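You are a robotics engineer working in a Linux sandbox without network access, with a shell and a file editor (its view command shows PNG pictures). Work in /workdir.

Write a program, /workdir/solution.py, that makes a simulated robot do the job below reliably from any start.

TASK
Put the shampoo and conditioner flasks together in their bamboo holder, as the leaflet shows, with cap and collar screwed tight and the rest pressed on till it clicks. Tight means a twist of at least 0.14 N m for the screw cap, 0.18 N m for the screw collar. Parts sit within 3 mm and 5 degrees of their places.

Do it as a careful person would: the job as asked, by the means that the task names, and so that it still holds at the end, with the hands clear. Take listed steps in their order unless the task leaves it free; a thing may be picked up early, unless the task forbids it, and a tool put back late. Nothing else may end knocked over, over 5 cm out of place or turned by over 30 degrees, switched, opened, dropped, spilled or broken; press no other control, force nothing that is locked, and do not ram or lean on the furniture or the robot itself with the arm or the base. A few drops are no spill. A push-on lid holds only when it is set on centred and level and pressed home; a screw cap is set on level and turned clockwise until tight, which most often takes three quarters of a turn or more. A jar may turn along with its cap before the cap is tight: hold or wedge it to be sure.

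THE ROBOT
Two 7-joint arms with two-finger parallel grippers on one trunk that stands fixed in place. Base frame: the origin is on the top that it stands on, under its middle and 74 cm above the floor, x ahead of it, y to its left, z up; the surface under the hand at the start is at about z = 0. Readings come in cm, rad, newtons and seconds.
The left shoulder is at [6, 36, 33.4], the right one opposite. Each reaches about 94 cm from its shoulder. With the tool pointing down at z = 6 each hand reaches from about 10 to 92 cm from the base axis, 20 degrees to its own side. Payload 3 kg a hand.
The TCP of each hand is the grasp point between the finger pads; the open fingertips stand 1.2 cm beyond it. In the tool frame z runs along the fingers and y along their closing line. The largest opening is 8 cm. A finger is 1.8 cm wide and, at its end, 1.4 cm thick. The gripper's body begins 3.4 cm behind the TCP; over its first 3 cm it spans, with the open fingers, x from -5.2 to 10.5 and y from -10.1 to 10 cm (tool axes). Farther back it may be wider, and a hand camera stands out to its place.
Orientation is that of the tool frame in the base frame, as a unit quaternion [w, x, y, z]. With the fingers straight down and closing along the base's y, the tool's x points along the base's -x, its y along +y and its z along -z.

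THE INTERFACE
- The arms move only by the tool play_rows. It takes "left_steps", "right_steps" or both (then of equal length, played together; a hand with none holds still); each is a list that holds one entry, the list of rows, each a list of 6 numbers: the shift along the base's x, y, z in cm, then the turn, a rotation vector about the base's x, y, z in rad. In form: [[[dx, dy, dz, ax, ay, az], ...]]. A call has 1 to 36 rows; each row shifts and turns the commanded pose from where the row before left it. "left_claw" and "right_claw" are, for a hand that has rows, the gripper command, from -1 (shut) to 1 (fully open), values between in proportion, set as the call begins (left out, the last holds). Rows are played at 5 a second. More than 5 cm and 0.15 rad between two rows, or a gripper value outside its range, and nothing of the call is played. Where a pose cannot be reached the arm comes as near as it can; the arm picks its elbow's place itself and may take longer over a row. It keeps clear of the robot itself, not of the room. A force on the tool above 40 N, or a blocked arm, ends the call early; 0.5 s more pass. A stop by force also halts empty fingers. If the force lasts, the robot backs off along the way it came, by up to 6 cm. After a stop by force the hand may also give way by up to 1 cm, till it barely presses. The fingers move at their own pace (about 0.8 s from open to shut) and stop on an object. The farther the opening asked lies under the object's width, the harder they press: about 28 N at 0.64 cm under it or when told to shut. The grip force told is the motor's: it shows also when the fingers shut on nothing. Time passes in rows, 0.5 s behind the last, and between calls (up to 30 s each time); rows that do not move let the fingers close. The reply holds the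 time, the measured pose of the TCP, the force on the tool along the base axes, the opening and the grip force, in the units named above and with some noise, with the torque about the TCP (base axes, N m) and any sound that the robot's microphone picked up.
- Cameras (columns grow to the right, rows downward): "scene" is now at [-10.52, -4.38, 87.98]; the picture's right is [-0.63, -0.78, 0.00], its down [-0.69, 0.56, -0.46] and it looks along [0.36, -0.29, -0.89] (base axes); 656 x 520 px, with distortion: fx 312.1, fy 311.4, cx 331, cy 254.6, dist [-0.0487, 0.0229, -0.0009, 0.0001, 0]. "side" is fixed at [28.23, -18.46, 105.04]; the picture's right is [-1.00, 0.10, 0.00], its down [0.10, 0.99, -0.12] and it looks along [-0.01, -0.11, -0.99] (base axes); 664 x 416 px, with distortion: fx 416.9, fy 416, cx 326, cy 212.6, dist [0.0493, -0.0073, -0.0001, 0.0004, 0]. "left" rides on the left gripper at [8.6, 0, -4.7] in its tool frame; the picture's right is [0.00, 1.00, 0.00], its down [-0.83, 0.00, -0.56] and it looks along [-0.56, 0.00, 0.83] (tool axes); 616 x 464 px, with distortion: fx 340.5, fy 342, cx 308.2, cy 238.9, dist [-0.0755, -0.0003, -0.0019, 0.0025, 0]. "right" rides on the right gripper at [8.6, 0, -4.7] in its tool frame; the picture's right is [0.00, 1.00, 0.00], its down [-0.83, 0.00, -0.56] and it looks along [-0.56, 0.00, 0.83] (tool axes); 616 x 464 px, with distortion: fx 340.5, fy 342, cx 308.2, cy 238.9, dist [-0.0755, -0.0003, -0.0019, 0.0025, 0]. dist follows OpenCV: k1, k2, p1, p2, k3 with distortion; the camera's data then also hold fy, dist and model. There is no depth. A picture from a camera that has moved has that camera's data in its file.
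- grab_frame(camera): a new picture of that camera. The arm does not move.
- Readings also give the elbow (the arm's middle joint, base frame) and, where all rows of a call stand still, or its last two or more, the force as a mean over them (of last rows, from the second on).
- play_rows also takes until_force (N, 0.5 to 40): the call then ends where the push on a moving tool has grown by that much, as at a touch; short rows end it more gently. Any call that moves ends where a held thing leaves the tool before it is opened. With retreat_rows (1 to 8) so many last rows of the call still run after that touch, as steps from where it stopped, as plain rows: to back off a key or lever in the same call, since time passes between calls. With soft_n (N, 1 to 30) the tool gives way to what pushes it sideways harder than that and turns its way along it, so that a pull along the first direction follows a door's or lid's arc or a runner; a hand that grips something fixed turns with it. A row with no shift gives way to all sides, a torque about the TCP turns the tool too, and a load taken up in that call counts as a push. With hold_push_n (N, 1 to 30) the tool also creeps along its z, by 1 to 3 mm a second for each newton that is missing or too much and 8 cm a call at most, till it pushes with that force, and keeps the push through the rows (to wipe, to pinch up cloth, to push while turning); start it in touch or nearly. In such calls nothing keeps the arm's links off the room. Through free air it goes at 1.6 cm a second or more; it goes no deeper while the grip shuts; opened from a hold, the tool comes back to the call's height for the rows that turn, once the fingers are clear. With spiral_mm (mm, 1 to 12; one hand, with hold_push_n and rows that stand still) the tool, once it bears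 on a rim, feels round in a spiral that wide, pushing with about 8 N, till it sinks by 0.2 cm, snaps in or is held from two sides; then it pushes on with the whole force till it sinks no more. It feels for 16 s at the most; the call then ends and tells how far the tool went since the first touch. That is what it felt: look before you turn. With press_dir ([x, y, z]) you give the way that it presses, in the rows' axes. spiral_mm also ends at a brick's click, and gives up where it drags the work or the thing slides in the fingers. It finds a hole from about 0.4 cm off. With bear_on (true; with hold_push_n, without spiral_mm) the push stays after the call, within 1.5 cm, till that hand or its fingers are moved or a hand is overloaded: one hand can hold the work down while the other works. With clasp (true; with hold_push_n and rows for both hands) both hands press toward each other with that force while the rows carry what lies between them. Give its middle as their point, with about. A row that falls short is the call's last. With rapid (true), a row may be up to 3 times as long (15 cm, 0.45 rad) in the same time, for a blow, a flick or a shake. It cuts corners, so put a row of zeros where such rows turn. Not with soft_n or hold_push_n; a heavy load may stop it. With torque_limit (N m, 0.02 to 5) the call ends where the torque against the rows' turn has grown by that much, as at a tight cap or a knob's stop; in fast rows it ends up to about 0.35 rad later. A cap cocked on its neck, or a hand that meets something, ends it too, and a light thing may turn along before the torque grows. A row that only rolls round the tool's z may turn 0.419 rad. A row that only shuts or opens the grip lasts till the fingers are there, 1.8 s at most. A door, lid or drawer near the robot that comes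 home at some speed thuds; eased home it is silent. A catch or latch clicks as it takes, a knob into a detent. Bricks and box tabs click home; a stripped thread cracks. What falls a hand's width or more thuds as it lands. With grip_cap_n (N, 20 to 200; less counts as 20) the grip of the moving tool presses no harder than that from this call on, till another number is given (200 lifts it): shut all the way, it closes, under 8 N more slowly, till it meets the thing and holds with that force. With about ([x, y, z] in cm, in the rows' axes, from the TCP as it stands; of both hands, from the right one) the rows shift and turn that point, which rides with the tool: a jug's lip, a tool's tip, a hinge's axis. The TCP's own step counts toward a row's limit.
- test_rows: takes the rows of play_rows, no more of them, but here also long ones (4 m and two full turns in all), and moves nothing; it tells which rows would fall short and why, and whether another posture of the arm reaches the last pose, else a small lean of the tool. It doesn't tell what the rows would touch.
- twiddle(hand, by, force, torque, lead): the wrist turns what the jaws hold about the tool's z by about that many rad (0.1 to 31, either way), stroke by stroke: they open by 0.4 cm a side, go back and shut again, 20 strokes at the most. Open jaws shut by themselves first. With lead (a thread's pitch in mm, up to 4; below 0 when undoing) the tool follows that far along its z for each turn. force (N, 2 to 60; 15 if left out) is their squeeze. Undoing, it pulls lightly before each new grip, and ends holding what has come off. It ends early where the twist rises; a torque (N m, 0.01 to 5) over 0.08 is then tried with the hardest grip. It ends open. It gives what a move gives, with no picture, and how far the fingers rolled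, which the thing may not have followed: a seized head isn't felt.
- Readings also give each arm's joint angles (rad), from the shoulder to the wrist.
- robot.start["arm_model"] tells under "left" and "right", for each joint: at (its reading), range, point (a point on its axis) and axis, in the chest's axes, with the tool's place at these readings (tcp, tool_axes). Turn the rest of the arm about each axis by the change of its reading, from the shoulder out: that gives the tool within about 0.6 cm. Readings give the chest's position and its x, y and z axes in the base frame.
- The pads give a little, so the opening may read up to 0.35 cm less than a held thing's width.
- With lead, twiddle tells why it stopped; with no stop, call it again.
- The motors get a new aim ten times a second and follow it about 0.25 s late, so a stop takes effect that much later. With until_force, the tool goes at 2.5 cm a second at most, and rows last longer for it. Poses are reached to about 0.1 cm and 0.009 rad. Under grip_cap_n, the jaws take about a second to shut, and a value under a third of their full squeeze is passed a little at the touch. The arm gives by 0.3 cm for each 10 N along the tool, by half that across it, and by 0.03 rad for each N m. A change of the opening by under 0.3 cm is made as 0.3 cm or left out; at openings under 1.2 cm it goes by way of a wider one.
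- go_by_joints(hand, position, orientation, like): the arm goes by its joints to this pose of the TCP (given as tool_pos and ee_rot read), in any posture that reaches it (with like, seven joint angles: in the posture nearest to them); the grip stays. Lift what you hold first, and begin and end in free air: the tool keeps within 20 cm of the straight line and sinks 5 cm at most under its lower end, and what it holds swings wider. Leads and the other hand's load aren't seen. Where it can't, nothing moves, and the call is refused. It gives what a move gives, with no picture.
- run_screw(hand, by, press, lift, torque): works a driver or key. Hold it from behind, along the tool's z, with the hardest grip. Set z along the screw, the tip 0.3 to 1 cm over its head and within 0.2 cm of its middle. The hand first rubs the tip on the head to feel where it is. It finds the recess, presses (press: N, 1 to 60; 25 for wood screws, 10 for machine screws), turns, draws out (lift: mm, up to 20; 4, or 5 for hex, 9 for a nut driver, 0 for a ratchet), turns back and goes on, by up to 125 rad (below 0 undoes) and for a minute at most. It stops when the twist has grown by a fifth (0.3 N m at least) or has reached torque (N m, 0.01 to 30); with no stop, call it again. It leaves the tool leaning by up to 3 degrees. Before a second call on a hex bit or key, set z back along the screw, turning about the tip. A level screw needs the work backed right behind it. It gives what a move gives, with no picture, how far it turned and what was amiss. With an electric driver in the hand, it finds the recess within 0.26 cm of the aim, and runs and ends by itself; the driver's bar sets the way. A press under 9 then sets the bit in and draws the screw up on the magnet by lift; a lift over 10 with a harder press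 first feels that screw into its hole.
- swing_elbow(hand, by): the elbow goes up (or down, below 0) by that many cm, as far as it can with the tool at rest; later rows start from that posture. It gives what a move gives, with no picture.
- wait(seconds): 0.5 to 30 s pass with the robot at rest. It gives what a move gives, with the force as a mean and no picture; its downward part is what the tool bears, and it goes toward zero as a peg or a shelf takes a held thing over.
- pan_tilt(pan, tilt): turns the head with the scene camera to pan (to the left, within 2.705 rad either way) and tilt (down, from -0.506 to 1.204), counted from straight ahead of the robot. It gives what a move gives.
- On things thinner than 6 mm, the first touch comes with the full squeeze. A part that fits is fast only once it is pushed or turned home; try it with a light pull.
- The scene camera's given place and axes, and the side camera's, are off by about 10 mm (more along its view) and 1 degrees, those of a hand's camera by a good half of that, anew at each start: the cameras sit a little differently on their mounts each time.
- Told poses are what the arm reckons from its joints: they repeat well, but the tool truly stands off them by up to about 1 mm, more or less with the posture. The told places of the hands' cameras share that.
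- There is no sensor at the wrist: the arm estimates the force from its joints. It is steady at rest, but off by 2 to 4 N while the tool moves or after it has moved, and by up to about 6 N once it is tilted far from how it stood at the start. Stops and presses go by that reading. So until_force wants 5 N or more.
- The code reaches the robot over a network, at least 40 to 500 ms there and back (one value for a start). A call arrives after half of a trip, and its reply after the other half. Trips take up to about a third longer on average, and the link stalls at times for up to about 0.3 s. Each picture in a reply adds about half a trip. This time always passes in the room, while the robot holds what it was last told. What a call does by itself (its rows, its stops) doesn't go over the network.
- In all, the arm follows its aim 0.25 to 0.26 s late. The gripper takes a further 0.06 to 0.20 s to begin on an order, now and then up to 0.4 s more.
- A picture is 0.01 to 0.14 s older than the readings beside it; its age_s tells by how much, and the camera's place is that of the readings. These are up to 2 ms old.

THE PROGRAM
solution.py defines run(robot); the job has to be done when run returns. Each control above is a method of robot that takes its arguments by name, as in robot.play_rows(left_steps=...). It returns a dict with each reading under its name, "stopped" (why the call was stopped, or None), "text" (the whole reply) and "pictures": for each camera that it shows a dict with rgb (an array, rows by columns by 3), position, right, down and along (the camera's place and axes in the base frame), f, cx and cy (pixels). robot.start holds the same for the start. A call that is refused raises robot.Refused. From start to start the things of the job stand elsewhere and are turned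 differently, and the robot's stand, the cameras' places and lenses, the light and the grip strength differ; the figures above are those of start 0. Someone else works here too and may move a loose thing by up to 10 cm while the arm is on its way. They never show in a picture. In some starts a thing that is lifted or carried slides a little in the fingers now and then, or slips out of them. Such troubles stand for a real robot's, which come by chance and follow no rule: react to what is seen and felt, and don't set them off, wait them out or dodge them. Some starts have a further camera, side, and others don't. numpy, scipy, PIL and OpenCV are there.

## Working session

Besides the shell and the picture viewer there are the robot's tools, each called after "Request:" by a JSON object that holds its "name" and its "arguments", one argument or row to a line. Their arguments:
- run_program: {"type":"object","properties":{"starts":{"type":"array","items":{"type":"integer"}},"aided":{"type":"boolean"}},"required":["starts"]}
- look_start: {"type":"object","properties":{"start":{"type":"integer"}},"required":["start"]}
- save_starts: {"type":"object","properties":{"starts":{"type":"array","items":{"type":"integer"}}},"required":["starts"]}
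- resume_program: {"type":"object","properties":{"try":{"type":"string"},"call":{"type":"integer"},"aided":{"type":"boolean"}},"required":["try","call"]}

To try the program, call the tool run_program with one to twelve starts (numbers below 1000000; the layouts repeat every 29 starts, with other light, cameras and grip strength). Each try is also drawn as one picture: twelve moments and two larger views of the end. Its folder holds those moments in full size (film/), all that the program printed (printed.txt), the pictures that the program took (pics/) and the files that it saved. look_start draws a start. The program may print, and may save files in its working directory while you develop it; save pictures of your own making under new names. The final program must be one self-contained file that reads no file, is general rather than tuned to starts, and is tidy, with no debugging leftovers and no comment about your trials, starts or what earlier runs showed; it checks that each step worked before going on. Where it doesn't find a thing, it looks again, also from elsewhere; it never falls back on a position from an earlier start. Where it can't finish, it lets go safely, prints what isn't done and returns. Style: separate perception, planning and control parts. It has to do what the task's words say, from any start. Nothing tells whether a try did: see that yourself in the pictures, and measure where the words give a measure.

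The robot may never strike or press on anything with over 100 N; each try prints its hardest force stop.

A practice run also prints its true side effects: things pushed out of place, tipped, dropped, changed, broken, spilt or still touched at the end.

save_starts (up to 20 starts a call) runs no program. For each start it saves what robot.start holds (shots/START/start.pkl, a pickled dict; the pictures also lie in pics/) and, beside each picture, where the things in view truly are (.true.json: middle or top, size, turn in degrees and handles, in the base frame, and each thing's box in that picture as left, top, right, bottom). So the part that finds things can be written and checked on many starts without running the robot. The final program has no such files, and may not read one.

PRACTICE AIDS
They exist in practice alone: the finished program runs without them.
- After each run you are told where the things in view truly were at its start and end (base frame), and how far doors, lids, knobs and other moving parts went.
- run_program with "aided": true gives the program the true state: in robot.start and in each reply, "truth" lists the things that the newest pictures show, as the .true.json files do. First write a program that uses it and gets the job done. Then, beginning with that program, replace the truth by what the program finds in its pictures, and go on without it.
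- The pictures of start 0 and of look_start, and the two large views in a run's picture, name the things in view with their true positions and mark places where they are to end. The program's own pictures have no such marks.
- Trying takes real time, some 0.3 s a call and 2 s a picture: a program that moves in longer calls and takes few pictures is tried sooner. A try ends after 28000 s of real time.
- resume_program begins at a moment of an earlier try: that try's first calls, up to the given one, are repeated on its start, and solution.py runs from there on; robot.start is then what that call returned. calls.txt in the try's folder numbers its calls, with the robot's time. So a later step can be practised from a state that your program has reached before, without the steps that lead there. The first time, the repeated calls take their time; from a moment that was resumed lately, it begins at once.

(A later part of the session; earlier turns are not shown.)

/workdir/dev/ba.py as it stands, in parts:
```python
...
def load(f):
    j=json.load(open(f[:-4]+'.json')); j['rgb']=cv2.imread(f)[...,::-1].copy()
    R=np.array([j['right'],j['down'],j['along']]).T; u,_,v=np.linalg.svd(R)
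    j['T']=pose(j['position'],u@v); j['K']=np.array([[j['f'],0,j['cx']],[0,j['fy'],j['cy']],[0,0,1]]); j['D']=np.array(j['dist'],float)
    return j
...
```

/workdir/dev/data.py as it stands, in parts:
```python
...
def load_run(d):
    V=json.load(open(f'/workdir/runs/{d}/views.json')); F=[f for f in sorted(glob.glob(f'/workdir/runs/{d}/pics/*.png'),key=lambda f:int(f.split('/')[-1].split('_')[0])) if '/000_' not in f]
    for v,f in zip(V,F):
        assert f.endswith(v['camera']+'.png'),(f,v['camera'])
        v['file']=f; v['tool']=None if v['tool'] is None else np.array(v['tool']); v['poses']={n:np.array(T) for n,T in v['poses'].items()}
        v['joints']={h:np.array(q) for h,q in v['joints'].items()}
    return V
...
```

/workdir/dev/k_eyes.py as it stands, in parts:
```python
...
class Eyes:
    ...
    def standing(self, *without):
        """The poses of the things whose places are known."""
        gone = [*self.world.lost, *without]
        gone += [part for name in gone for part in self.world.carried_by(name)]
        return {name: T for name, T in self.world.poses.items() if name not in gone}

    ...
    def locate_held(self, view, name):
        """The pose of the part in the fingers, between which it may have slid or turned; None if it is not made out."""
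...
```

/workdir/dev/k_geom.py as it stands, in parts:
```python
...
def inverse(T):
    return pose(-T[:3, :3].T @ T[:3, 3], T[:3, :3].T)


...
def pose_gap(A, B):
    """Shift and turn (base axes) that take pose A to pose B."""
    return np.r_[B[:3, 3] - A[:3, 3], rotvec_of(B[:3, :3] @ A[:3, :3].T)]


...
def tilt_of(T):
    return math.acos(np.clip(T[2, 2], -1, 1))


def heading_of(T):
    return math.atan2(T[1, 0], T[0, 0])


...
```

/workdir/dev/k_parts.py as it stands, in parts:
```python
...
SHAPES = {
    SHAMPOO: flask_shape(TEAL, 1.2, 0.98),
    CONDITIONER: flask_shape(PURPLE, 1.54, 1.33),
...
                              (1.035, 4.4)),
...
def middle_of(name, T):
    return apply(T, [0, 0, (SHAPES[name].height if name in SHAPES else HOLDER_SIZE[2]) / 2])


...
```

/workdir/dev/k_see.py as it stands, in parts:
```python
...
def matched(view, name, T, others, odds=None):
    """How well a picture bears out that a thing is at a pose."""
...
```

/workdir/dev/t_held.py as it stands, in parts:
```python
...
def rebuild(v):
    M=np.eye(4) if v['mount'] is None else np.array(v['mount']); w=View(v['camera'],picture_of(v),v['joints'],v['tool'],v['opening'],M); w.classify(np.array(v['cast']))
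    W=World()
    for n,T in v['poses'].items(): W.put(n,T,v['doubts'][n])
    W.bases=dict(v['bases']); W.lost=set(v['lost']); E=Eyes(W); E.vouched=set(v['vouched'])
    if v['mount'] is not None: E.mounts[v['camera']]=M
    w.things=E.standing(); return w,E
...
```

View /tmp/m.png

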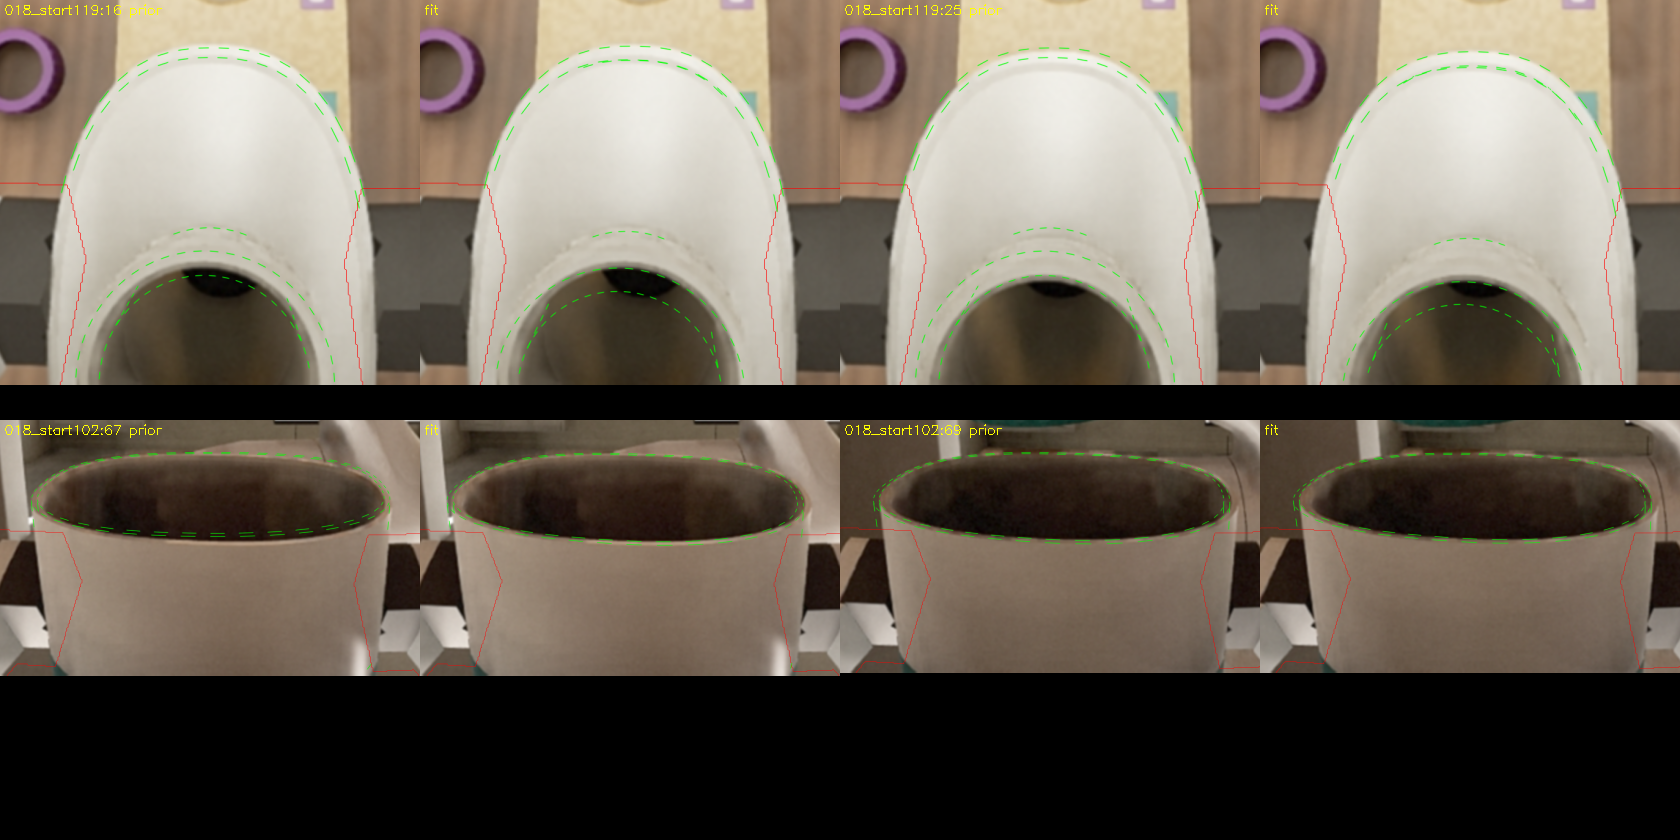

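```bash
cd /workdir; sed -n 1,94p dev/k_parts.py; cat dev/k_model.py | sed -n 1,145p
```

```text
# --------------------------------------------------------------------------
# The kit: shapes, and the leaflet's steps. A thing's origin is the middle of
# its foot, z runs up its axis and x along its longer side.
# --------------------------------------------------------------------------

WHITE, TEAL, PURPLE, ORANGE, YELLOW, BAMBOO, WOOD, SHADE = range(8)
OVAL_POWER = 2.5


Rest = namedtuple("Rest", "tilt least most pose")     # a part that leans by least to most settles in this pose


class Shape:
    """A round or oval body: rings (z, half length, half width, colour above) up its outside, and its bores."""

    def __init__(self, rings, top_bore=None, foot_bore=None, label_gap=0.0):
        self.rings = np.array(rings, float)
        self.top_bore, self.foot_bore, self.label_gap = top_bore, foot_bore, label_gap
        self.height = self.rings[-1, 0]
        self.length, self.width = 2 * self.rings[:, 1].max(), 2 * self.rings[:, 2].max()
        self.round = self.length == self.width
        self.hull = np.vstack([ring_points(*ring[:3], np.arange(24) * PI / 12) for ring in self.rings])
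        self.rests = self.find_rests()

    def find_rests(self):
        """The ways the body can stand or lie on the table, from upright to upside down."""
        z, a, b = self.rings[:, :3].T
        bulk = np.diff(z) * (a[1:] + a[:-1]) * (b[1:] + b[:-1])
        weight = bulk @ (z[1:] + z[:-1]) / 2 / bulk.sum()
        tilts = np.radians(np.arange(181))
        level = (np.outer(np.sin(tilts), b) + np.outer(np.cos(tilts), weight - z)).max(1)
        crests = [0] + [k for k in range(1, 180) if level[k] == level[max(0, k - 8):k + 9].max()] + [180]
        rests = []
        for first, last in zip(crests, crests[1:]):
            tilt = tilts[first + level[first:last + 1].argmin()]
            rests.append(Rest(tilt, tilts[first], tilts[last], self.grounded(turn([tilt, 0, 0]))))
        return rests

    def grounded(self, R):
        """The pose, turned by R, in which the body touches the table with its middle over the origin."""
        return pose([*(-R[:2, 2] * self.height / 2), -(self.hull @ R[2]).min()], R)

    def rest_for(self, T):
        return next(rest for rest in self.rests if tilt_of(T) <= rest.most)


def ring_points(z, a, b, angles):
    """Points on a circle, or on an oval that is a little fuller than an ellipse."""
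    power = 2 if a == b else OVAL_POWER
    c, s = np.cos(angles), np.sin(angles)
    scale = (np.abs(c) ** power + np.abs(s) ** power) ** (-1 / power)
    return np.c_[a * c * scale, b * s * scale, np.full(len(angles), z)]


def round_shape(colour, rings, top_bore=None, foot_bore=None):
    bores = [bore and (bore[0], bore[0], bore[1]) for bore in (top_bore, foot_bore)]
    return Shape([(z, radius, radius, colour) for z, radius in rings], *bores)


def flask_shape(colour, neck, bore):
    return Shape([(0, 2.93, 1.72, WHITE), (0.25, 3.13, 1.92, WHITE), (3.4, 3.2, 1.97, colour), (9.0, 3.32, 2.05, WHITE),
                  (12.75, 3.4, 2.1, WHITE), (12.75, 3.21, 1.91, WHITE), (13.3, 3.21, 1.91, WHITE),
                  (13.65, neck, neck, WHITE), (15.02, neck, neck, WHITE)], (bore, bore, 3.0), label_gap=0.55)


def top_shape(colour, a, b, height, seam, chamfer):
    return Shape([(0, a, b, colour), (seam - 0.04, a, b, SHADE), (seam + 0.04, a, b, colour), (height - 0.29, a, b, colour),
                  (height, a - chamfer, b - chamfer, colour)], foot_bore=(a - 0.16, b - 0.16, height - 0.4))


HOLDER, LEAFLET, SHAMPOO, CONDITIONER = "flask holder", "leaflet", "shampoo flask", "conditioner flask"
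HOLDER_SIZE = np.array([21.0, 9.0, 4.2])
LEAFLET_SIZE = (42.0, 29.7)
LEAFLET_SHEET = pose([0, -9.65, 0], turn([-0.47, 0, 0]))     # the sheet rises along z from its lower edge

SHAPES = {
    SHAMPOO: flask_shape(TEAL, 1.2, 0.98),
    CONDITIONER: flask_shape(PURPLE, 1.54, 1.33),
    "neck plug": round_shape(ORANGE, [(0, 0.87), (0.8, 0.87), (0.8, 1.125), (1.68, 1.125)], (0.835, 0.7)),
    "inner vial": round_shape(YELLOW, [(0, 1.28), (3.6, 1.28), (3.6, 1.53), (3.8, 1.53), (3.8, 1.26), (4.63, 1.26)],
                              (1.035, 4.4)),
    "screw cap": round_shape(TEAL, [(0, 1.47), (2.27, 1.47)], None, (1.25, 2.1)),
    "nozzle insert": round_shape(WHITE, [(0, 1.0), (0.62, 1.0), (0.62, 1.27), (0.8, 1.27), (0.8, 0.62), (1.8, 0.62),
                                         (1.94, 0.42)], (0.18, 1.0)),
    "screw collar": round_shape(PURPLE, [(0, 1.81), (1.7, 1.81)], (1.28, 0.2), (1.6, 1.51)),
    "oval compartment": Shape([(0, 3.4, 2.1, WHITE), (3.17, 3.4, 2.1, TEAL), (3.8, 3.4, 2.1, WHITE), (4.05, 3.4, 2.1, WHITE),
                               (4.05, 3.2, 1.9, WHITE), (5.0, 3.2, 1.9, WHITE), (5.16, 3.03, 1.73, WHITE),
                               (5.16, 0.71, 0.71, WHITE), (5.42, 0.71, 0.71, WHITE)], (0.5, 0.5, 1.0), (3.3, 2.0, 3.8)),
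    "tall flask top": top_shape(PURPLE, 3.39, 2.08, 6.43, 5.44, 0.39),
    "short flask top": top_shape(TEAL, 3.3, 2.02, 2.43, 1.34, 0.3),
}



# --------------------------------------------------------------------------
# Perception: how the things look
# --------------------------------------------------------------------------

GRAIN = 0.35        # size of a model's patches
ANGLES = np.arange(48) * PI / 24

Patches = namedtuple("Patches", "points normals colours areas")
Edges = namedtuple("Edges", "points spans normals colours sharp")   # normals, colours: of the left and right patch


def joined(records):
    return type(records[0])(*map(np.concatenate, zip(*records)))


def selected(record, index):
    return type(record)(*(field[index] for field in record))


def mesh(rings, colours, grain=GRAIN, paint=None):
    """Patches and edges of the surface between closed rings of points, with one colour from each ring to the next."""
    rows, tints = [], []
    for low, high, colour in zip(rings, rings[1:], colours):
        count = math.ceil(np.linalg.norm(high - low, axis=1).max() / grain)
        rows += [low + (high - low) * k / count for k in range(count)]
        tints += [colour] * count
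    grid = np.array(rows + [rings[-1]])
    onward = np.roll(grid, -1, 1)
    normals = np.cross(onward[1:] - grid[:-1], grid[1:] - onward[:-1]) / 2
    points = (grid[1:] + grid[:-1] + onward[1:] + onward[:-1]) / 4
    colours = np.repeat(tints, grid.shape[1]).reshape(points.shape[:2])
    painted = colours if paint is None else paint(points, colours)
    areas, normals = np.linalg.norm(normals, axis=-1), unit(normals)

    def edges(start, end, sides, tinted):
        sharp = ((sides(normals)[..., 0, :] * sides(normals)[..., 1, :]).sum(-1) < 0.87) | (tinted & (np.ptp(sides(painted), axis=2) > 0))
        return Edges(((start + end) / 2).reshape(-1, 3), (end - start).reshape(-1, 3), sides(normals).reshape(-1, 2, 3),
                     sides(painted).reshape(-1, 2), sharp.ravel())

    round_about = edges(grid[1:-1], onward[1:-1], lambda a: np.stack([a[1:], a[:-1]], 2), paint is None)
    upward = edges(grid[:-1], grid[1:], lambda a: np.stack([np.roll(a, 1, 1), a], 2), True)
    return Patches(points.reshape(-1, 3), normals.reshape(-1, 3), painted.ravel(), areas.ravel()), joined([round_about, upward])


def oblong(length, width, z, count, middle=(0, 0)):
    """A ring of points round a rectangle, with count of them on each side."""
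    corners = np.array([(1, -1), (1, 1), (-1, 1), (-1, -1), (1, -1)]) * [length / 2, width / 2] + middle
    flat = np.vstack([np.linspace(a, b, count, endpoint=False) for a, b in zip(corners, corners[1:])])
    return np.c_[flat, np.full(len(flat), z)]


def within_oval(points, a, b, power=OVAL_POWER):
    return np.abs(points[..., 0] / np.maximum(a, 1e-3)) ** power + np.abs(points[..., 1] / np.maximum(b, 1e-3)) ** power < 1


class Model:
    """A thing's surface. meets(rays, margin) tells which rays, each a row of points, pass through it."""

    def __init__(self, meshes, meets, keep=lambda points: np.ones(len(points), bool)):
        self.meets, self.edges = meets, joined([edges for _, edges in meshes])
        patches = joined([selected(meshes[0][0], keep(meshes[0][0].points))] + [patches for patches, _ in meshes[1:]])
        marks = (np.arange(500) + np.random.default_rng(0).random(500)) / 500 * patches.areas.sum()
        self.patches = selected(patches, np.random.default_rng(0).permutation(np.searchsorted(np.cumsum(patches.areas), marks)))
        self.colours = np.argsort(-np.bincount(self.patches.colours))[:len(set(self.patches.colours))]
        self.middle = (patches.points.min(0) + patches.points.max(0)) / 2
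        self.radius = np.linalg.norm(patches.points - self.middle, axis=1).max() + GRAIN

    def hides(self, T, eye, points, margin):
        """Which points the thing, at pose T and grown by a margin, hides from the eye."""
        eye, points = apply(inverse(T), eye), apply(inverse(T), points)
        rays = unit(eye - points)
        nearest = ((self.middle - points) * rays).sum(1)
        half = np.sqrt(np.maximum(0, (self.radius + margin) ** 2 + nearest ** 2 - ((self.middle - points) ** 2).sum(1)))
        first, last = np.maximum(0.08, nearest - half), np.minimum(nearest + half, np.linalg.norm(eye - points, axis=1))
        hidden = last > first
        if hidden.any():
            steps = first[hidden, None] + (last - first)[hidden, None] * np.linspace(0, 1, 28) ** 1.5
            hidden[hidden] = self.meets(points[hidden, None] + steps[..., None] * rays[hidden, None], margin)
        return hidden


def part_model(shape):
    top, foot, (z, a, b) = shape.top_bore, shape.foot_bore, shape.rings[:, :3].T
    below = [(foot[2], *foot[:2]), (0, *foot[:2])] if foot else [(0, 0, 0)]
    above = [(z[-1], *top[:2]), (z[-1] - top[2], *top[:2])] if top else [(z[-1], 0, 0)]
    profile = below + list(shape.rings[:, :3]) + above
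    colours = [shape.rings[0, 3]] * len(below) + list(shape.rings[:, 3]) + [shape.rings[-1, 3]] * len(above)

    def label(points, colours):
        return np.where(np.abs(points[..., 1]) < shape.label_gap, WHITE, colours)

    def meets(rays, margin):
        height, power = rays[..., 2], 2 if shape.round else OVAL_POWER
        inside = within_oval(rays, np.interp(height, z, a) + margin, np.interp(height, z, b) + margin, power)
        level, hollow = (height > -margin) & (height < z[-1] + margin), np.zeros_like(inside)
        for bore, depth in ((top, z[-1] - height), (foot, height)):
            if bore:
                hollow |= (depth < bore[2] - margin) & within_oval(rays, bore[0] - margin, bore[1] - margin, power)
        return (level & inside & ~hollow).any(1) | ((level & hollow).any(1) & (level & ~inside).any(1))

    rings = [ring_points(*ring, ANGLES) for ring in profile]
    return Model([mesh(rings, np.array(colours, int), paint=label if shape.label_gap else None)], meets)


def holder_model():
    length, width, height = HOLDER_SIZE
    meshes = [mesh([oblong(length * k, width * k, z, 24) for k, z in ((0, 0), (1, 0), (1, height), (0, height))], [BAMBOO] * 3, 0.7)]
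    pockets = [np.array(step.seat) for step in STEPS if step.base == HOLDER]
    for (x, y, floor), colour in zip(pockets, (TEAL, PURPLE)):
        rings = ((height, 3.6, 2.35), (height, 3.45, 2.2), (height - 0.2, 3.25, 2.0), (floor, 3.25, 2.0), (floor, 0, 0))
        meshes.append(mesh([ring_points(*ring, ANGLES) + (x, y, 0) for ring in rings], [BAMBOO] * 4, 0.7))
        rings = [oblong(*size, height, 10, (x, -3.35)) for size in ((7.4, 1.5), (7.2, 1.3), (0, 0))]
        meshes.append(mesh(rings, [BAMBOO, colour], 0.7))

    def in_pocket(points, margin):
        return np.any([within_oval(points - pocket, 3.35 - margin, 2.1 - margin) & (points[..., 2] > pocket[2] + margin)
                       for pocket in pockets], 0)

    def meets(rays, margin):
        return ((np.abs(rays - [0, 0, height / 2]) < HOLDER_SIZE / 2 + margin).all(-1) & ~in_pocket(rays, margin)).any(1)

    def bare(points):
        labelled = (np.abs(np.abs(points[:, 0]) - pockets[1][0]) < 3.7) & (np.abs(points[:, 1] + 3.35) < 0.75)
        return (points[:, 2] > 0) & ~in_pocket(points, -0.25) & ~labelled

    return Model(meshes, meets, bare)


def leaflet_model():
    width, height = LEAFLET_SIZE
    face = LEAFLET_SHEET @ pose([0, 0, height / 2], turn([PI / 2, 0, 0]))
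    rings = [apply(face, oblong(width * k, height * k, z, 30)) for k, z in ((0, -0.01), (1, 0), (0, 0.01))]
    ridge = apply(LEAFLET_SHEET, [0, 0, height])

    def meets(rays, margin):
        spread = (ridge[1] - LEAFLET_SHEET[1, 3]) * (1 - rays[..., 2] / ridge[2])
        return ((np.abs(rays[..., 0]) < width / 2 + margin) & (np.abs(rays[..., 1] - ridge[1]) < spread + margin)).any(1)

    return Model([mesh(rings, [WHITE, WHITE], 2.0)], meets)


MODELS = {HOLDER: holder_model(), LEAFLET: leaflet_model(), **{name: part_model(shape) for name, shape in SHAPES.items()}}
LEAFLET_HULL = np.vstack([MODELS[LEAFLET].patches.points, oblong(LEAFLET_SIZE[0], 26, 0, 8, (0, 3.5))])
```

```bash
cd /workdir; cat dev/k_see.py | sed -n 1,75p; cat > dev/t_held2.py <<'E'
exec(open('/workdir/dev/t_held.py').read().split("if __name__")[0])
runs=sorted(d.split('/')[-2] for d in glob.glob('/workdir/runs/01[6-9]_*/views.json')+glob.glob('/workdir/runs/02*/views.json'))
part=int(sys.argv[1]); only=sys.argv[2:]; out=[]
for run in runs[part::2]:
    V=load_run(run); grasp=None
    for i,v in enumerate(V):
        n=v['held']
        if not n: grasp=None
        if not n or n not in v['truth'] or not any(a[0]=='held' for a in v['asked']) or (only and not any(o in n for o in only)): continue
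        first=grasp is None or grasp[0]!=n
        if first: grasp=(n,inverse(v['tool'])@v['poses'][n])
        v['poses'][n]=v['tool']@grasp[1]
        w,E=rebuild(v); T0=E.world.poses[n]; T=E.locate_held(w,n); t=v['truth'][n]; R=v['tool'][:3,:3].T
        def err(T):
            if T is None: return None
            y=0 if SHAPES[n].round or t['tilt']>20 else (math.degrees(heading_of(T))-t['yaw']+90)%180-90
            return [*(R@(middle_of(n,T)-t['centre'])).round(2).tolist(),round(math.degrees(tilt_of(T))-t['tilt'],1),round(y,1)]
        oth=E.standing(n); m0=matched(w,n,T0,oth); m1=matched(w,n,T if T is not None else T0,oth); G=grasp[1]
        out.append(dict(run=run,i=i,name=n,first=first,axis=G[:3,2].round(2).tolist(),ends=bool(not SHAPES[n].round and abs(G[1,0])>.7),e0=err(T0),e1=err(T),m0=round(m0.merit,2),m1=round(m1.merit,2),seen=round(m1.seen,2),
           by=None if T is None else [*(R@(middle_of(n,T)-middle_of(n,T0))).round(2).tolist(),*np.degrees(R@pose_gap(T0,T)[3:]).round(1).tolist()]))
json.dump(out,open(f'/tmp/held{part}.json','w'),default=float)
E
cat > dev/held.sh <<'E'
cd /workdir; python3 dev/t_held2.py 0 "$@" & python3 dev/t_held2.py 1 "$@"; wait
python3 - <<'P'
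import json,numpy as np
D=json.load(open('/tmp/held0.json'))+json.load(open('/tmp/held1.json')); print(len(D))
sc=lambda e:np.inf if e is None else max(np.linalg.norm(e[:3])/.3,abs(e[3])/4,abs(e[4])/5)
for n in sorted({d['name'] for d in D}):
    S=[d for d in D if d['name']==n]; print(n,len(S),'prior bad',sum(sc(d['e0'])>1 for d in S),'fit bad',sum(sc(d['e1'])>1 for d in S),'rms',np.sqrt(np.mean([np.square(d['e1']) for d in S if d['e1']],0)).round(2))
for d in sorted(D,key=lambda d:d['name']):
    if sc(d['e1'])>1.1: print(d['run'][1:],d['i'],d['name'][:9],'ends'*d['ends'],d['axis'][::2],'e0',d['e0'],'e1',d['e1'],'m',d['m0'],d['m1'])
P
E
time bash dev/held.sh
```

```text
# --------------------------------------------------------------------------
# Perception: finding a thing in a picture
# --------------------------------------------------------------------------

WORK_AREA = np.array([(-15, -80), (90, 80)])

# seen: the share of the thing that is in view; fill: the share of that which has its colours;
# merit: about 1.5 where its colours and edges are all there, and under 0.5 for a chance match
Match = namedtuple("Match", "pose seen fill merit")


def unexplained(view, things):
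    """The colour odds of a picture, without what the robot and the known things account for."""
    odds = view.odds * (view.fingers == 0)[..., None]
    odds[view.robot_mask, WHITE] = 0
    for name, T in things.items():
        model = MODELS[name]
        for colour in range(WOOD) if name == LEAFLET else model.colours:
            points = LEAFLET_HULL if name == LEAFLET else model.patches.points[model.patches.colours == colour]
            mask, points = np.zeros(view.size[::-1], np.uint8), apply(T, points)
            view.fill(mask, points)
            grown = cv2.dilate(mask, np.ones((2 * min(12, int(0.6 * view.scale(points.mean(0)))) + 3,) * 2, np.uint8)) > 0
            for channel in (YELLOW, BAMBOO) if colour in (YELLOW, BAMBOO) else (colour,):
                odds[grown, channel] = 0
    return odds


def printed(view, odds):
    """Odds in which only paper with fine print counts as white."""
    light = view.tones[..., 2]
    busy = cv2.blur(np.minimum(np.abs(light - cv2.GaussianBlur(light, (0, 0), 2.5)), 0.12), (17, 17))
    odds = odds.copy()
    odds[..., WHITE] = np.clip((busy - 0.025) / 0.02, 0, 1) * (cv2.blur(odds[..., WOOD], (9, 9)) < 0.4)
    odds[view.robot_mask, WHITE] = 0.3
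    return odds


def matched(view, name, T, others, odds=None):
    """How well a picture bears out that a thing is at a pose."""
    model, odds = MODELS[name], view.odds if odds is None else odds
    points, colours, scale = apply(T, model.patches.points), model.patches.colours, view.scale(apply(T, model.middle))
    area = np.maximum(0, (unit(view.eye - points) * (model.patches.normals @ T[:3, :3].T)).sum(1))
    area[area > 0] *= ~model.hides(T, view.eye, points[area > 0], -0.03)
    pixels = view.project(points)
    seen = area * view.shows(points, others) * view.lookup(view.lit, pixels)
    shares = np.bincount(colours, seen)
    outline = view.outline({name: T}, others) if shares.max() > 2 else None
    if outline is None or (outline.colours < 0).sum() < 4:
        return Match(T, 0, 0, 0)
    fills = np.bincount(colours, seen * view.lookup(odds, pixels, colours)) / np.maximum(shares, 1e-6)
    fill = min(1, np.average(fills, weights=np.sqrt(shares) * (shares > 2)))
    rim = selected(outline, (outline.colours < 0).any(1))
    sharpness = min(1, 0.3 + 1.5 * np.average(view.evidence(rim, 1)[1].max(1), weights=rim.lengths))
    beyond = rim.pixels + rim.normals * np.where(rim.colours[:, :1] < 0, -1, 1) * (2.5 + 0.25 * scale)
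    hull = cv2.convexHull(pixels.astype(np.float32))
    outside = rim.lengths * [cv2.pointPolygonTest(hull, (float(u), float(v)), False) < 0 for u, v in beyond]
    spill = min(1, view.lookup(odds, beyond, rim.colours.max(1)) @ outside / max(1, outside.sum()))
    accounted, found = view.agreement(outline, 0.6 + 0.025 * scale)
    edges = (accounted - 0.3 * outline.lengths @ (1 - found)) / (2 * PI * model.radius * scale)
    return Match(T, seen.sum() / area.sum(), fill, fill * sharpness * (1 - 0.8 * spill) + edges)


def resting_poses(name):
    """For each way in which a thing can rest at the origin, its poses turned this way and that."""
    if name not in SHAPES:
        return [[pose(rotation=yawed(k * PI / 12)) for k in range(24)]]
    shape = SHAPES[name]
    turns = [range(24) if 0 < rest.tilt < PI else range(1 if shape.round else 12) for rest in shape.rests]
    return [[pose(rotation=yawed(k * PI / 12)) @ rest.pose for k in ks] for rest, ks in zip(shape.rests, turns)]


def key_colour(name):
    return MODELS[name].colours[-1 if name in (SHAMPOO, CONDITIONER) else 0]
351
conditioner flask 27 prior bad 2 fit bad 6 rms [0.22 0.08 0.36 3.08 0.65]
inner vial 37 prior bad 5 fit bad 3 rms [0.16 0.06 0.1  1.32 0.  ]
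neck plug 28 prior bad 0 fit bad 4 rms [0.13 0.04 0.12 1.42 0.  ]
nozzle insert 37 prior bad 5 fit bad 2 rms [0.12 0.05 0.08 2.26 0.  ]
oval compartment 45 prior bad 5 fit bad 2 rms [0.06 0.06 0.09 0.93 1.41]
screw cap 36 prior bad 2 fit bad 2 rms [ 0.07  0.05  0.07 18.23  0.  ]
screw collar 36 prior bad 4 fit bad 3 rms [ 0.12  0.04  0.1  22.01  0.  ]
shampoo flask 37 prior bad 2 fit bad 14 rms [0.12 0.09 0.32 2.69 0.45]
short flask top 28 prior bad 3 fit bad 1 rms [0.14 0.05 0.09 1.94 0.83]
tall flask top 40 prior bad 6 fit bad 7 rms [0.13 0.06 0.13 2.64 1.65]
16_start11 53 condition  [0.74, -0.67] e0 [0.17, -0.0, 0.26, 0.4, 2.6] e1 [0.0, 0.0, 0.41, 0.8, 2.2] m 0.75 0.97
18_start126 24 condition  [0.74, -0.67] e0 [-0.05, -0.02, -0.01, 0.0, 0.5] e1 [0.35, -0.05, -0.11, 2.4, 0.0] m 0.88 0.74
18_start126 25 condition  [0.74, -0.67] e0 [-0.06, 0.03, -0.01, 1.0, 0.6] e1 [-0.25, -0.08, -1.01, 11.5, 0.6] m 0.8 0.84
18_start126 26 condition  [0.74, -0.67] e0 [-0.12, 0.06, -0.02, 0.5, 0.4] e1 [0.4, -0.26, -0.27, -1.7, 0.9] m 0.76 0.76
18_start126 27 condition  [0.74, -0.67] e0 [-0.14, 0.02, -0.04, -0.8, 0.2] e1 [-0.45, -0.03, -1.26, -6.4, -0.8] m 0.67 0.8
18_start126 28 condition  [0.74, -0.67] e0 [-0.07, 0.06, -0.06, -1.5, 0.3] e1 [0.81, -0.18, 0.7, 8.3, 1.3] m 0.63 0.57
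17_start15 31 inner via  [0.86, -0.52] e0 [0.32, 0.12, -0.21, -2.3, 0] e1 [-0.4, 0.26, 0.13, 1.5, 0] m 0.7 0.86
16_start35 32 inner via  [-0.26, -0.97] e0 [-0.57, -0.01, 0.19, 0.8, 0] e1 [-0.45, -0.04, 0.25, 3.4, 0] m 0.74 1.05
18_start120 43 inner via  [0.74, -0.67] e0 [-0.34, -0.04, -0.09, -7.2, 0] e1 [0.42, -0.05, 0.06, -1.6, 0] m 0.11 1.11
18_start121 24 neck plug  [-0.45, -0.89] e0 [-0.18, -0.0, 0.01, 0.7, 0] e1 [0.28, -0.0, -0.24, 4.0, 0] m 1.15 1.51
18_start126 56 neck plug  [-0.45, -0.89] e0 [0.02, -0.05, -0.13, 0.0, 0] e1 [0.36, -0.04, -0.35, 2.3, 0] m 1.31 1.35
18_start116 35 neck plug  [0.45, 0.89] e0 [0.09, -0.02, -0.16, 0.6, 0] e1 [0.32, -0.04, -0.24, -1.9, 0] m 1.18 1.38
18_start117 48 nozzle in  [-0.0, -1.0] e0 [-0.09, 0.0, -0.01, 0.0, 0] e1 [-0.5, -0.02, 0.2, 6.5, 0] m 0.66 0.66
18_start116 75 nozzle in  [-0.97, -0.26] e0 [0.04, -0.0, -0.03, 2.3, 0] e1 [0.19, -0.02, -0.23, 4.6, 0] m 0.41 0.97
17_start105 78 oval comp ends [-0.97, 0.26] e0 [0.01, 0.01, -0.03, 0.1, 0] e1 [-0.11, 0.02, 0.32, 4.3, 0] m 1.02 1.2
18_start124 38 screw cap  [0.45, 0.89] e0 [0.13, 0.03, -0.06, 18.0, 0] e1 [0.15, 0.03, 0.01, 16.0, 0] m 1.23 1.44
18_start124 42 screw cap  [1.0, -0.0] e0 [0.09, 0.05, 0.16, -106.0, 0] e1 [0.11, 0.05, 0.12, -107.6, 0] m 1.22 1.5
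18_start117 60 screw col  [0.45, 0.89] e0 [0.05, 0.04, -0.35, 11.8, 0] e1 [0.03, 0.04, -0.09, 11.7, 0] m 0.34 1.54
18_start117 64 screw col  [0.97, -0.26] e0 [-0.03, -0.04, 0.1, -135.9, 0] e1 [-0.64, -0.05, 0.4, -131.2, 0] m 0.79 1.07
18_start124 63 screw col  [-0.45, -0.89] e0 [-0.17, -0.06, 0.19, 0.0, 0] e1 [0.02, -0.09, 0.24, 6.3, 0] m 1.66 1.28
17_start105 21 shampoo f  [0.74, -0.67] e0 [-0.09, 0.04, 0.03, 0.0, -0.1] e1 [0.19, 0.14, 0.47, 5.4, -0.0] m 0.67 0.64
17_start105 22 shampoo f  [0.74, -0.67] e0 [-0.09, 0.11, -0.01, -0.5, -0.4] e1 [0.17, 0.22, 0.42, -6.0, -0.5] m 0.76 0.71
17_start105 23 shampoo f  [0.74, -0.67] e0 [-0.12, 0.04, 0.03, -0.1, 0.1] e1 [0.15, 0.16, 0.44, -1.8, -0.0] m 0.72 0.69
18_start119 16 shampoo f  [0.74, -0.67] e0 [0.0, -0.01, -0.04, -0.6, 0.0] e1 [0.19, 0.09, 0.46, 4.1, -0.5] m 0.6 0.62
18_start119 17 shampoo f  [0.74, -0.67] e0 [-0.06, -0.01, -0.01, 0.1, -0.1] e1 [0.13, 0.12, 0.43, -4.7, -0.3] m 0.64 0.65
18_start119 18 shampoo f  [0.74, -0.67] e0 [0.0, -0.05, -0.02, 0.0, -0.2] e1 [0.14, 0.05, 0.32, -3.7, -0.4] m 0.66 0.69
18_start119 19 shampoo f  [0.74, -0.67] e0 [-0.03, -0.06, 0.01, -0.6, -0.0] e1 [0.07, 0.17, -0.44, 2.8, 0.1] m 0.55 0.95
18_start119 20 shampoo f  [0.74, -0.67] e0 [-0.04, -0.04, 0.01, 0.2, -0.5] e1 [0.13, 0.24, -0.48, -4.0, 0.0] m 0.51 0.89
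18_start119 25 shampoo f  [0.74, -0.67] e0 [-0.01, -0.0, 0.07, 0.0, 0.3] e1 [0.18, 0.05, 0.73, 7.0, 0.3] m 0.66 0.62
18_start119 26 shampoo f  [0.74, -0.67] e0 [0.02, 0.09, 0.02, 0.6, -0.7] e1 [0.21, 0.13, 0.66, -6.0, -1.2] m 0.7 0.69
18_start119 27 shampoo f  [0.74, -0.67] e0 [-0.0, 0.02, 0.03, 0.0, 0.3] e1 [0.12, 0.08, 0.48, -5.0, 0.0] m 0.66 0.64
18_start119 28 shampoo f  [0.74, -0.67] e0 [-0.08, 0.01, 0.02, 1.4, -0.3] e1 [0.22, 0.06, 0.64, -2.0, -0.9] m 0.67 0.64
18_start119 29 shampoo f  [0.74, -0.67] e0 [-0.34, 0.05, -0.15, 2.8, -0.4] e1 [0.11, 0.03, 0.51, -2.2, -0.7] m 0.91 1.05
18_start123 12 shampoo f  [-0.57, -0.82] e0 [0.03, -0.03, 0.11, -1.0, -0.4] e1 [0.28, -0.04, 0.43, 0.3, -0.5] m 1.06 0.92
18_start119 94 tall flas ends [-0.97, 0.26] e0 [-0.14, 0.03, 0.03, 0.4, 0] e1 None m 0.83 0.83
18_start124 80 tall flas  [0.0, 0.0] e0 [-0.17, -1.21, 0.67, -14.0, 0] e1 None m 0.08 0.08
17_start11 87 tall flas ends [0.97, -0.26] e0 [-0.28, -0.03, 0.07, -2.7, -4.1] e1 [-0.25, 0.2, 0.29, -4.5, -6.4] m 0.71 1.27
18_start116 114 tall flas ends [0.97, -0.26] e0 [-0.36, 0.0, 0.11, -1.1, -4.1] e1 [-0.39, 0.11, 0.54, -4.3, -4.0] m 0.85 1.01
18_start120 73 tall flas ends [0.97, -0.26] e0 [-0.06, -0.05, 0.07, 0.1, -0.2] e1 [-0.15, -0.06, -0.1, 11.2, 0.1] m 1.22 1.26
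18_start22 55 tall flas ends [0.89, -0.45] e0 [-0.77, -0.04, 0.35, 0.1, 0.1] e1 [-0.27, -0.04, -0.15, 8.4, 0.2] m -0.07 1.29
real	0m43.167s
user	1m14.002s
sys	0m0.750s
```

```bash
cd /workdir; grep "screw cap" runs/018_start124/log.txt | cut -c1-150 | head -24; echo; grep "screw collar" runs/018_start117/log.txt | cut -c1-150 | head -30; echo; grep -h "sight" runs/018*/log.txt | grep BAD | cut -c1-130 | head -20
```

```text
   v4 found screw cap [54.1 35.7  1.1] tilt 180 err [-1.83 -0.88 -0.06] tilt 180 yaw 0 BAD
#158 t=293.3 carry_out screw cap left cost 25.5 lean 27 at [56.4 36.9  1.7] spot [46.6 17.   1.5]
#169 t=317.0 carry_out screw cap left cost 24.3 lean 27 at [56.4 36.9  1.7] spot [46.6 17.   1.5]
   v36 sight screw cap by [-0.12 -0.    0.01] err [-0.14 -0.01 -0.06] tilt 180 yaw 0 BAD
   v37 sight screw cap by [ 0.17 -0.02 -0.01] err [ 0.03 -0.03 -0.06] tilt 180 yaw 0 BAD
   v38 held screw cap by [0.02 0.   0.06] [-0.  2.  0.] err [-0.07 -0.07  0.12] tilt 16 yaw 0 BAD
   v39 sight screw cap by [-0.57  0.51  0.01] err [-0.16  0.   -0.03] tilt -0 yaw 0
#191 t=359.4 carry_out screw cap left cost 14.7 lean 0 at [45.4 16.5  2.1] spot [46. 16.  0.]
   v40 sight screw cap by [-0.   -0.07 -0.  ] err [-0.16 -0.06 -0.03] tilt -0 yaw 0
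   v41 sight screw cap by [-0.05 -0.05  0.01] err [-0.2  -0.11 -0.03] tilt -0 yaw 0
   v42 held screw cap by [ 0.02  0.   -0.04] [-0.  2. -0.] err [-0.12 -0.12  0.02] tilt -108 yaw 0 BAD
   v43 MOVED screw cap by [ 0.6  1.1  2.3  3.  -0.9  0. ] err [-0.1  -0.08 -0.06] tilt 0 yaw 0
#208 t=386.1 carry_out screw cap left cost 24.3 lean 27 at [47.  17.5  1.7] spot [46.6 17.   1.5]
   v44 sight screw cap by [ 0.1   0.04 -0.01] err [ 0.   -0.04 -0.06] tilt 0 yaw 0
   v45 sight screw cap by [0. 0. 0.] err [ 0.   -0.04 -0.06] tilt 0 yaw 0
   v46 held screw cap by [-0.01  0.    0.09] [-0.  1.  0.] err [-0.06 -0.03 -0.05] tilt -1 yaw 0
   v47 sight screw cap by [0.8  0.11 0.03] err [-0.16 -0.01 -0.03] tilt -0 yaw 0
#230 t=425.4 carry_out screw cap left cost 14.0 lean 0 at [46.8 16.1  2.1] spot [46. 16.  0.]
   v48 sight screw cap by [ 0.03 -0.01 -0.01] err [-0.14 -0.01 -0.03] tilt -0 yaw 0
   v49 sight screw cap by [0.05 0.1  0.01] err [-0.08  0.08 -0.03] tilt -0 yaw 0
   v50 held screw cap by [0.02 0.   0.03] [-0.  1. -1.] err [-0.1   0.03 -0.05] tilt -1 yaw 0
   v51 sight screw cap by [0.84 1.19 0.04] err [-0.16 -0.11 -0.06] tilt 0 yaw 0
#250 t=457.0 carry_out screw cap right cost 1.7 lean 0 at [46.8 17.2  2. ] spot None
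   v52 sight screw cap by [ 0.15  0.1  -0.03] err [-0.02 -0.01 -0.06] tilt 0 yaw 0

   v2 found screw collar [ 40.3 -14.9   0.8] tilt 0 err [-0.77 -0.16 -0.05] tilt 0 yaw 0
#269 t=539.6 carry_out screw collar left cost 1.2 lean 0 at [ 41.1 -14.7   1.6] spot None
   v52 sight screw collar by [-0.06  0.03  0.01] err [-0.07  0.05 -0.05] tilt 0 yaw 0
   v53 sight screw collar by [ 0.03  0.08 -0.02] err [-0.04  0.13 -0.05] tilt 0 yaw 0
#280 t=553.3 fit screw collar
screw collar: the screw collar slipped out of the fingers
   v54 found screw collar [ 41.2 -15.3   0.9] tilt 0 err [-0.12  0.   -0.05] tilt 0 yaw 0
#286 t=562.3 carry_out screw collar left cost 1.1 lean 0 at [ 41.2 -15.3   1.6] spot None
   v56 sight screw collar by [ 0.04 -0.06 -0.02] err [-0.08 -0.06 -0.05] tilt 0 yaw 0
   v57 MOVED screw collar by [-0.5 -8.5  1.7  3.1 -0.4 -0. ] err [-0.11 -0.1  -0.05] tilt 180 yaw 0 BAD
screw collar: things have moved about the screw collar
#293 t=573.4 carry_out screw collar left cost 24.6 lean 27 at [ 41.1 -23.5   1.7] spot [31.3  3.6  1.8]
   v58 sight screw collar by [0.03 0.04 0.02] err [-0.08 -0.05 -0.05] tilt 180 yaw 0 BAD
   v59 sight screw collar by [ 0.08  0.12 -0.19] err [-0.    0.06 -0.05] tilt 180 yaw 0 BAD
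   v60 held screw collar by [-0.01 -0.    0.25] [ 0.  0. -0.] err [-0.03 -0.06  0.08] tilt 12 yaw 0
   v61 sight screw collar by [ 0.02 -0.28 -0.  ] err [0.02 0.02 0.01] tilt -0 yaw 0
#318 t=610.9 carry_out screw collar left cost 8.1 lean 15 at [32.4  3.9  2.4] spot [32.  4.  0.]
   v62 sight screw collar by [-0.03 -0.07  0.01] err [-0.01 -0.04  0.01] tilt -0 yaw 0
   v63 sight screw collar by [-0.15  0.01 -0.05] err [-0.13 -0.07  0.01] tilt -0 yaw 0
   v64 held screw collar by [-0.61 -0.02  0.31] [ 1. -5. -0.] err [-0.09 -0.04 -0.76] tilt -131 yaw 0 BAD
   v65 MOVED screw collar by [-0.3  0.4  1.7  0.7  3.1 -0. ] err [-0.03  0.05 -0.05] tilt 0 yaw 0
#336 t=639.8 carry_out screw collar left cost 24.7 lean 48 at [31.4  3.9  1.7] spot [26.7 -0.4  1.8]
   v66 sight screw collar by [ 0.03 -0.02  0.04] err [ 0.    0.03 -0.05] tilt 0 yaw 0
   v67 sight screw collar by [-0.08  0.02 -0.  ] err [-0.08  0.06 -0.05] tilt 0 yaw 0
   v68 held screw collar by [ 0.02 -0.   -0.  ] [1. 1. 1.] err [ 0.03 -0.05 -0.04] tilt 0 yaw 0
   v69 sight screw collar by [-0.05 -0.73  0.02] err [-0.06 -0.05  0.01] tilt -0 yaw 0
#357 t=670.0 carry_out screw collar left cost 9.9 lean 0 at [25.9 -0.7  2.4] spot [32.  4.  0.]
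   v70 sight screw collar by [-0.1   0.01 -0.  ] err [-0.16 -0.04  0.01] tilt -0 yaw 0
   v71 sight screw collar by [0.12 0.02 0.01] err [-0.04 -0.02  0.01] tilt -0 yaw 0
   v72 held screw collar by [ 0.15 -0.   -0.14] [0. 1. 1.] err [-0.01 -0.02  0.08] tilt -1 yaw 0

   v29 sight neck plug by [0.04 0.02 0.03] err [-0.59 -0.19 -0.11] tilt -17 yaw 0 BAD
   v30 sight neck plug by [ 0.04  0.22 -0.13] err [-0.51 -0.08 -0.11] tilt -17 yaw 0 BAD
   v36 sight neck plug by [-0.11 -0.01 -0.03] err [-0.19  0.12 -0.11] tilt -17 yaw 0 BAD
   v37 sight neck plug by [ 0.31 -0.29 -0.05] err [ 0.14 -0.15 -0.11] tilt -17 yaw 0 BAD
   v38 sight neck plug by [-0.29  0.01 -0.09] err [-0.11 -0.08 -0.11] tilt -17 yaw 0 BAD
   v66 sight nozzle insert by [-0.15  0.09  0.01] err [-0.51  0.07 -0.03] tilt 0 yaw 0 BAD
   v58 sight screw collar by [0.03 0.04 0.02] err [-0.08 -0.05 -0.05] tilt 180 yaw 0 BAD
   v59 sight screw collar by [ 0.08  0.12 -0.19] err [-0.    0.06 -0.05] tilt 180 yaw 0 BAD
   v55 sight inner vial by [-0.38  0.11  0.06] err [-0.5   0.17 -0.08] tilt 0 yaw 0 BAD
   v67 sight shampoo flask by [ 0.48 -0.46  0.02] err [ 0.32 -0.33 -0.1 ] tilt 3 yaw 2 BAD
   v36 sight screw cap by [-0.12 -0.    0.01] err [-0.14 -0.01 -0.06] tilt 180 yaw 0 BAD
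   v37 sight screw cap by [ 0.17 -0.02 -0.01] err [ 0.03 -0.03 -0.06] tilt 180 yaw 0 BAD
   v54 sight tall flask top by [-0.22  0.7   0.  ] err [-0.19  0.82 -0.02] tilt -0 yaw 0 BAD
```

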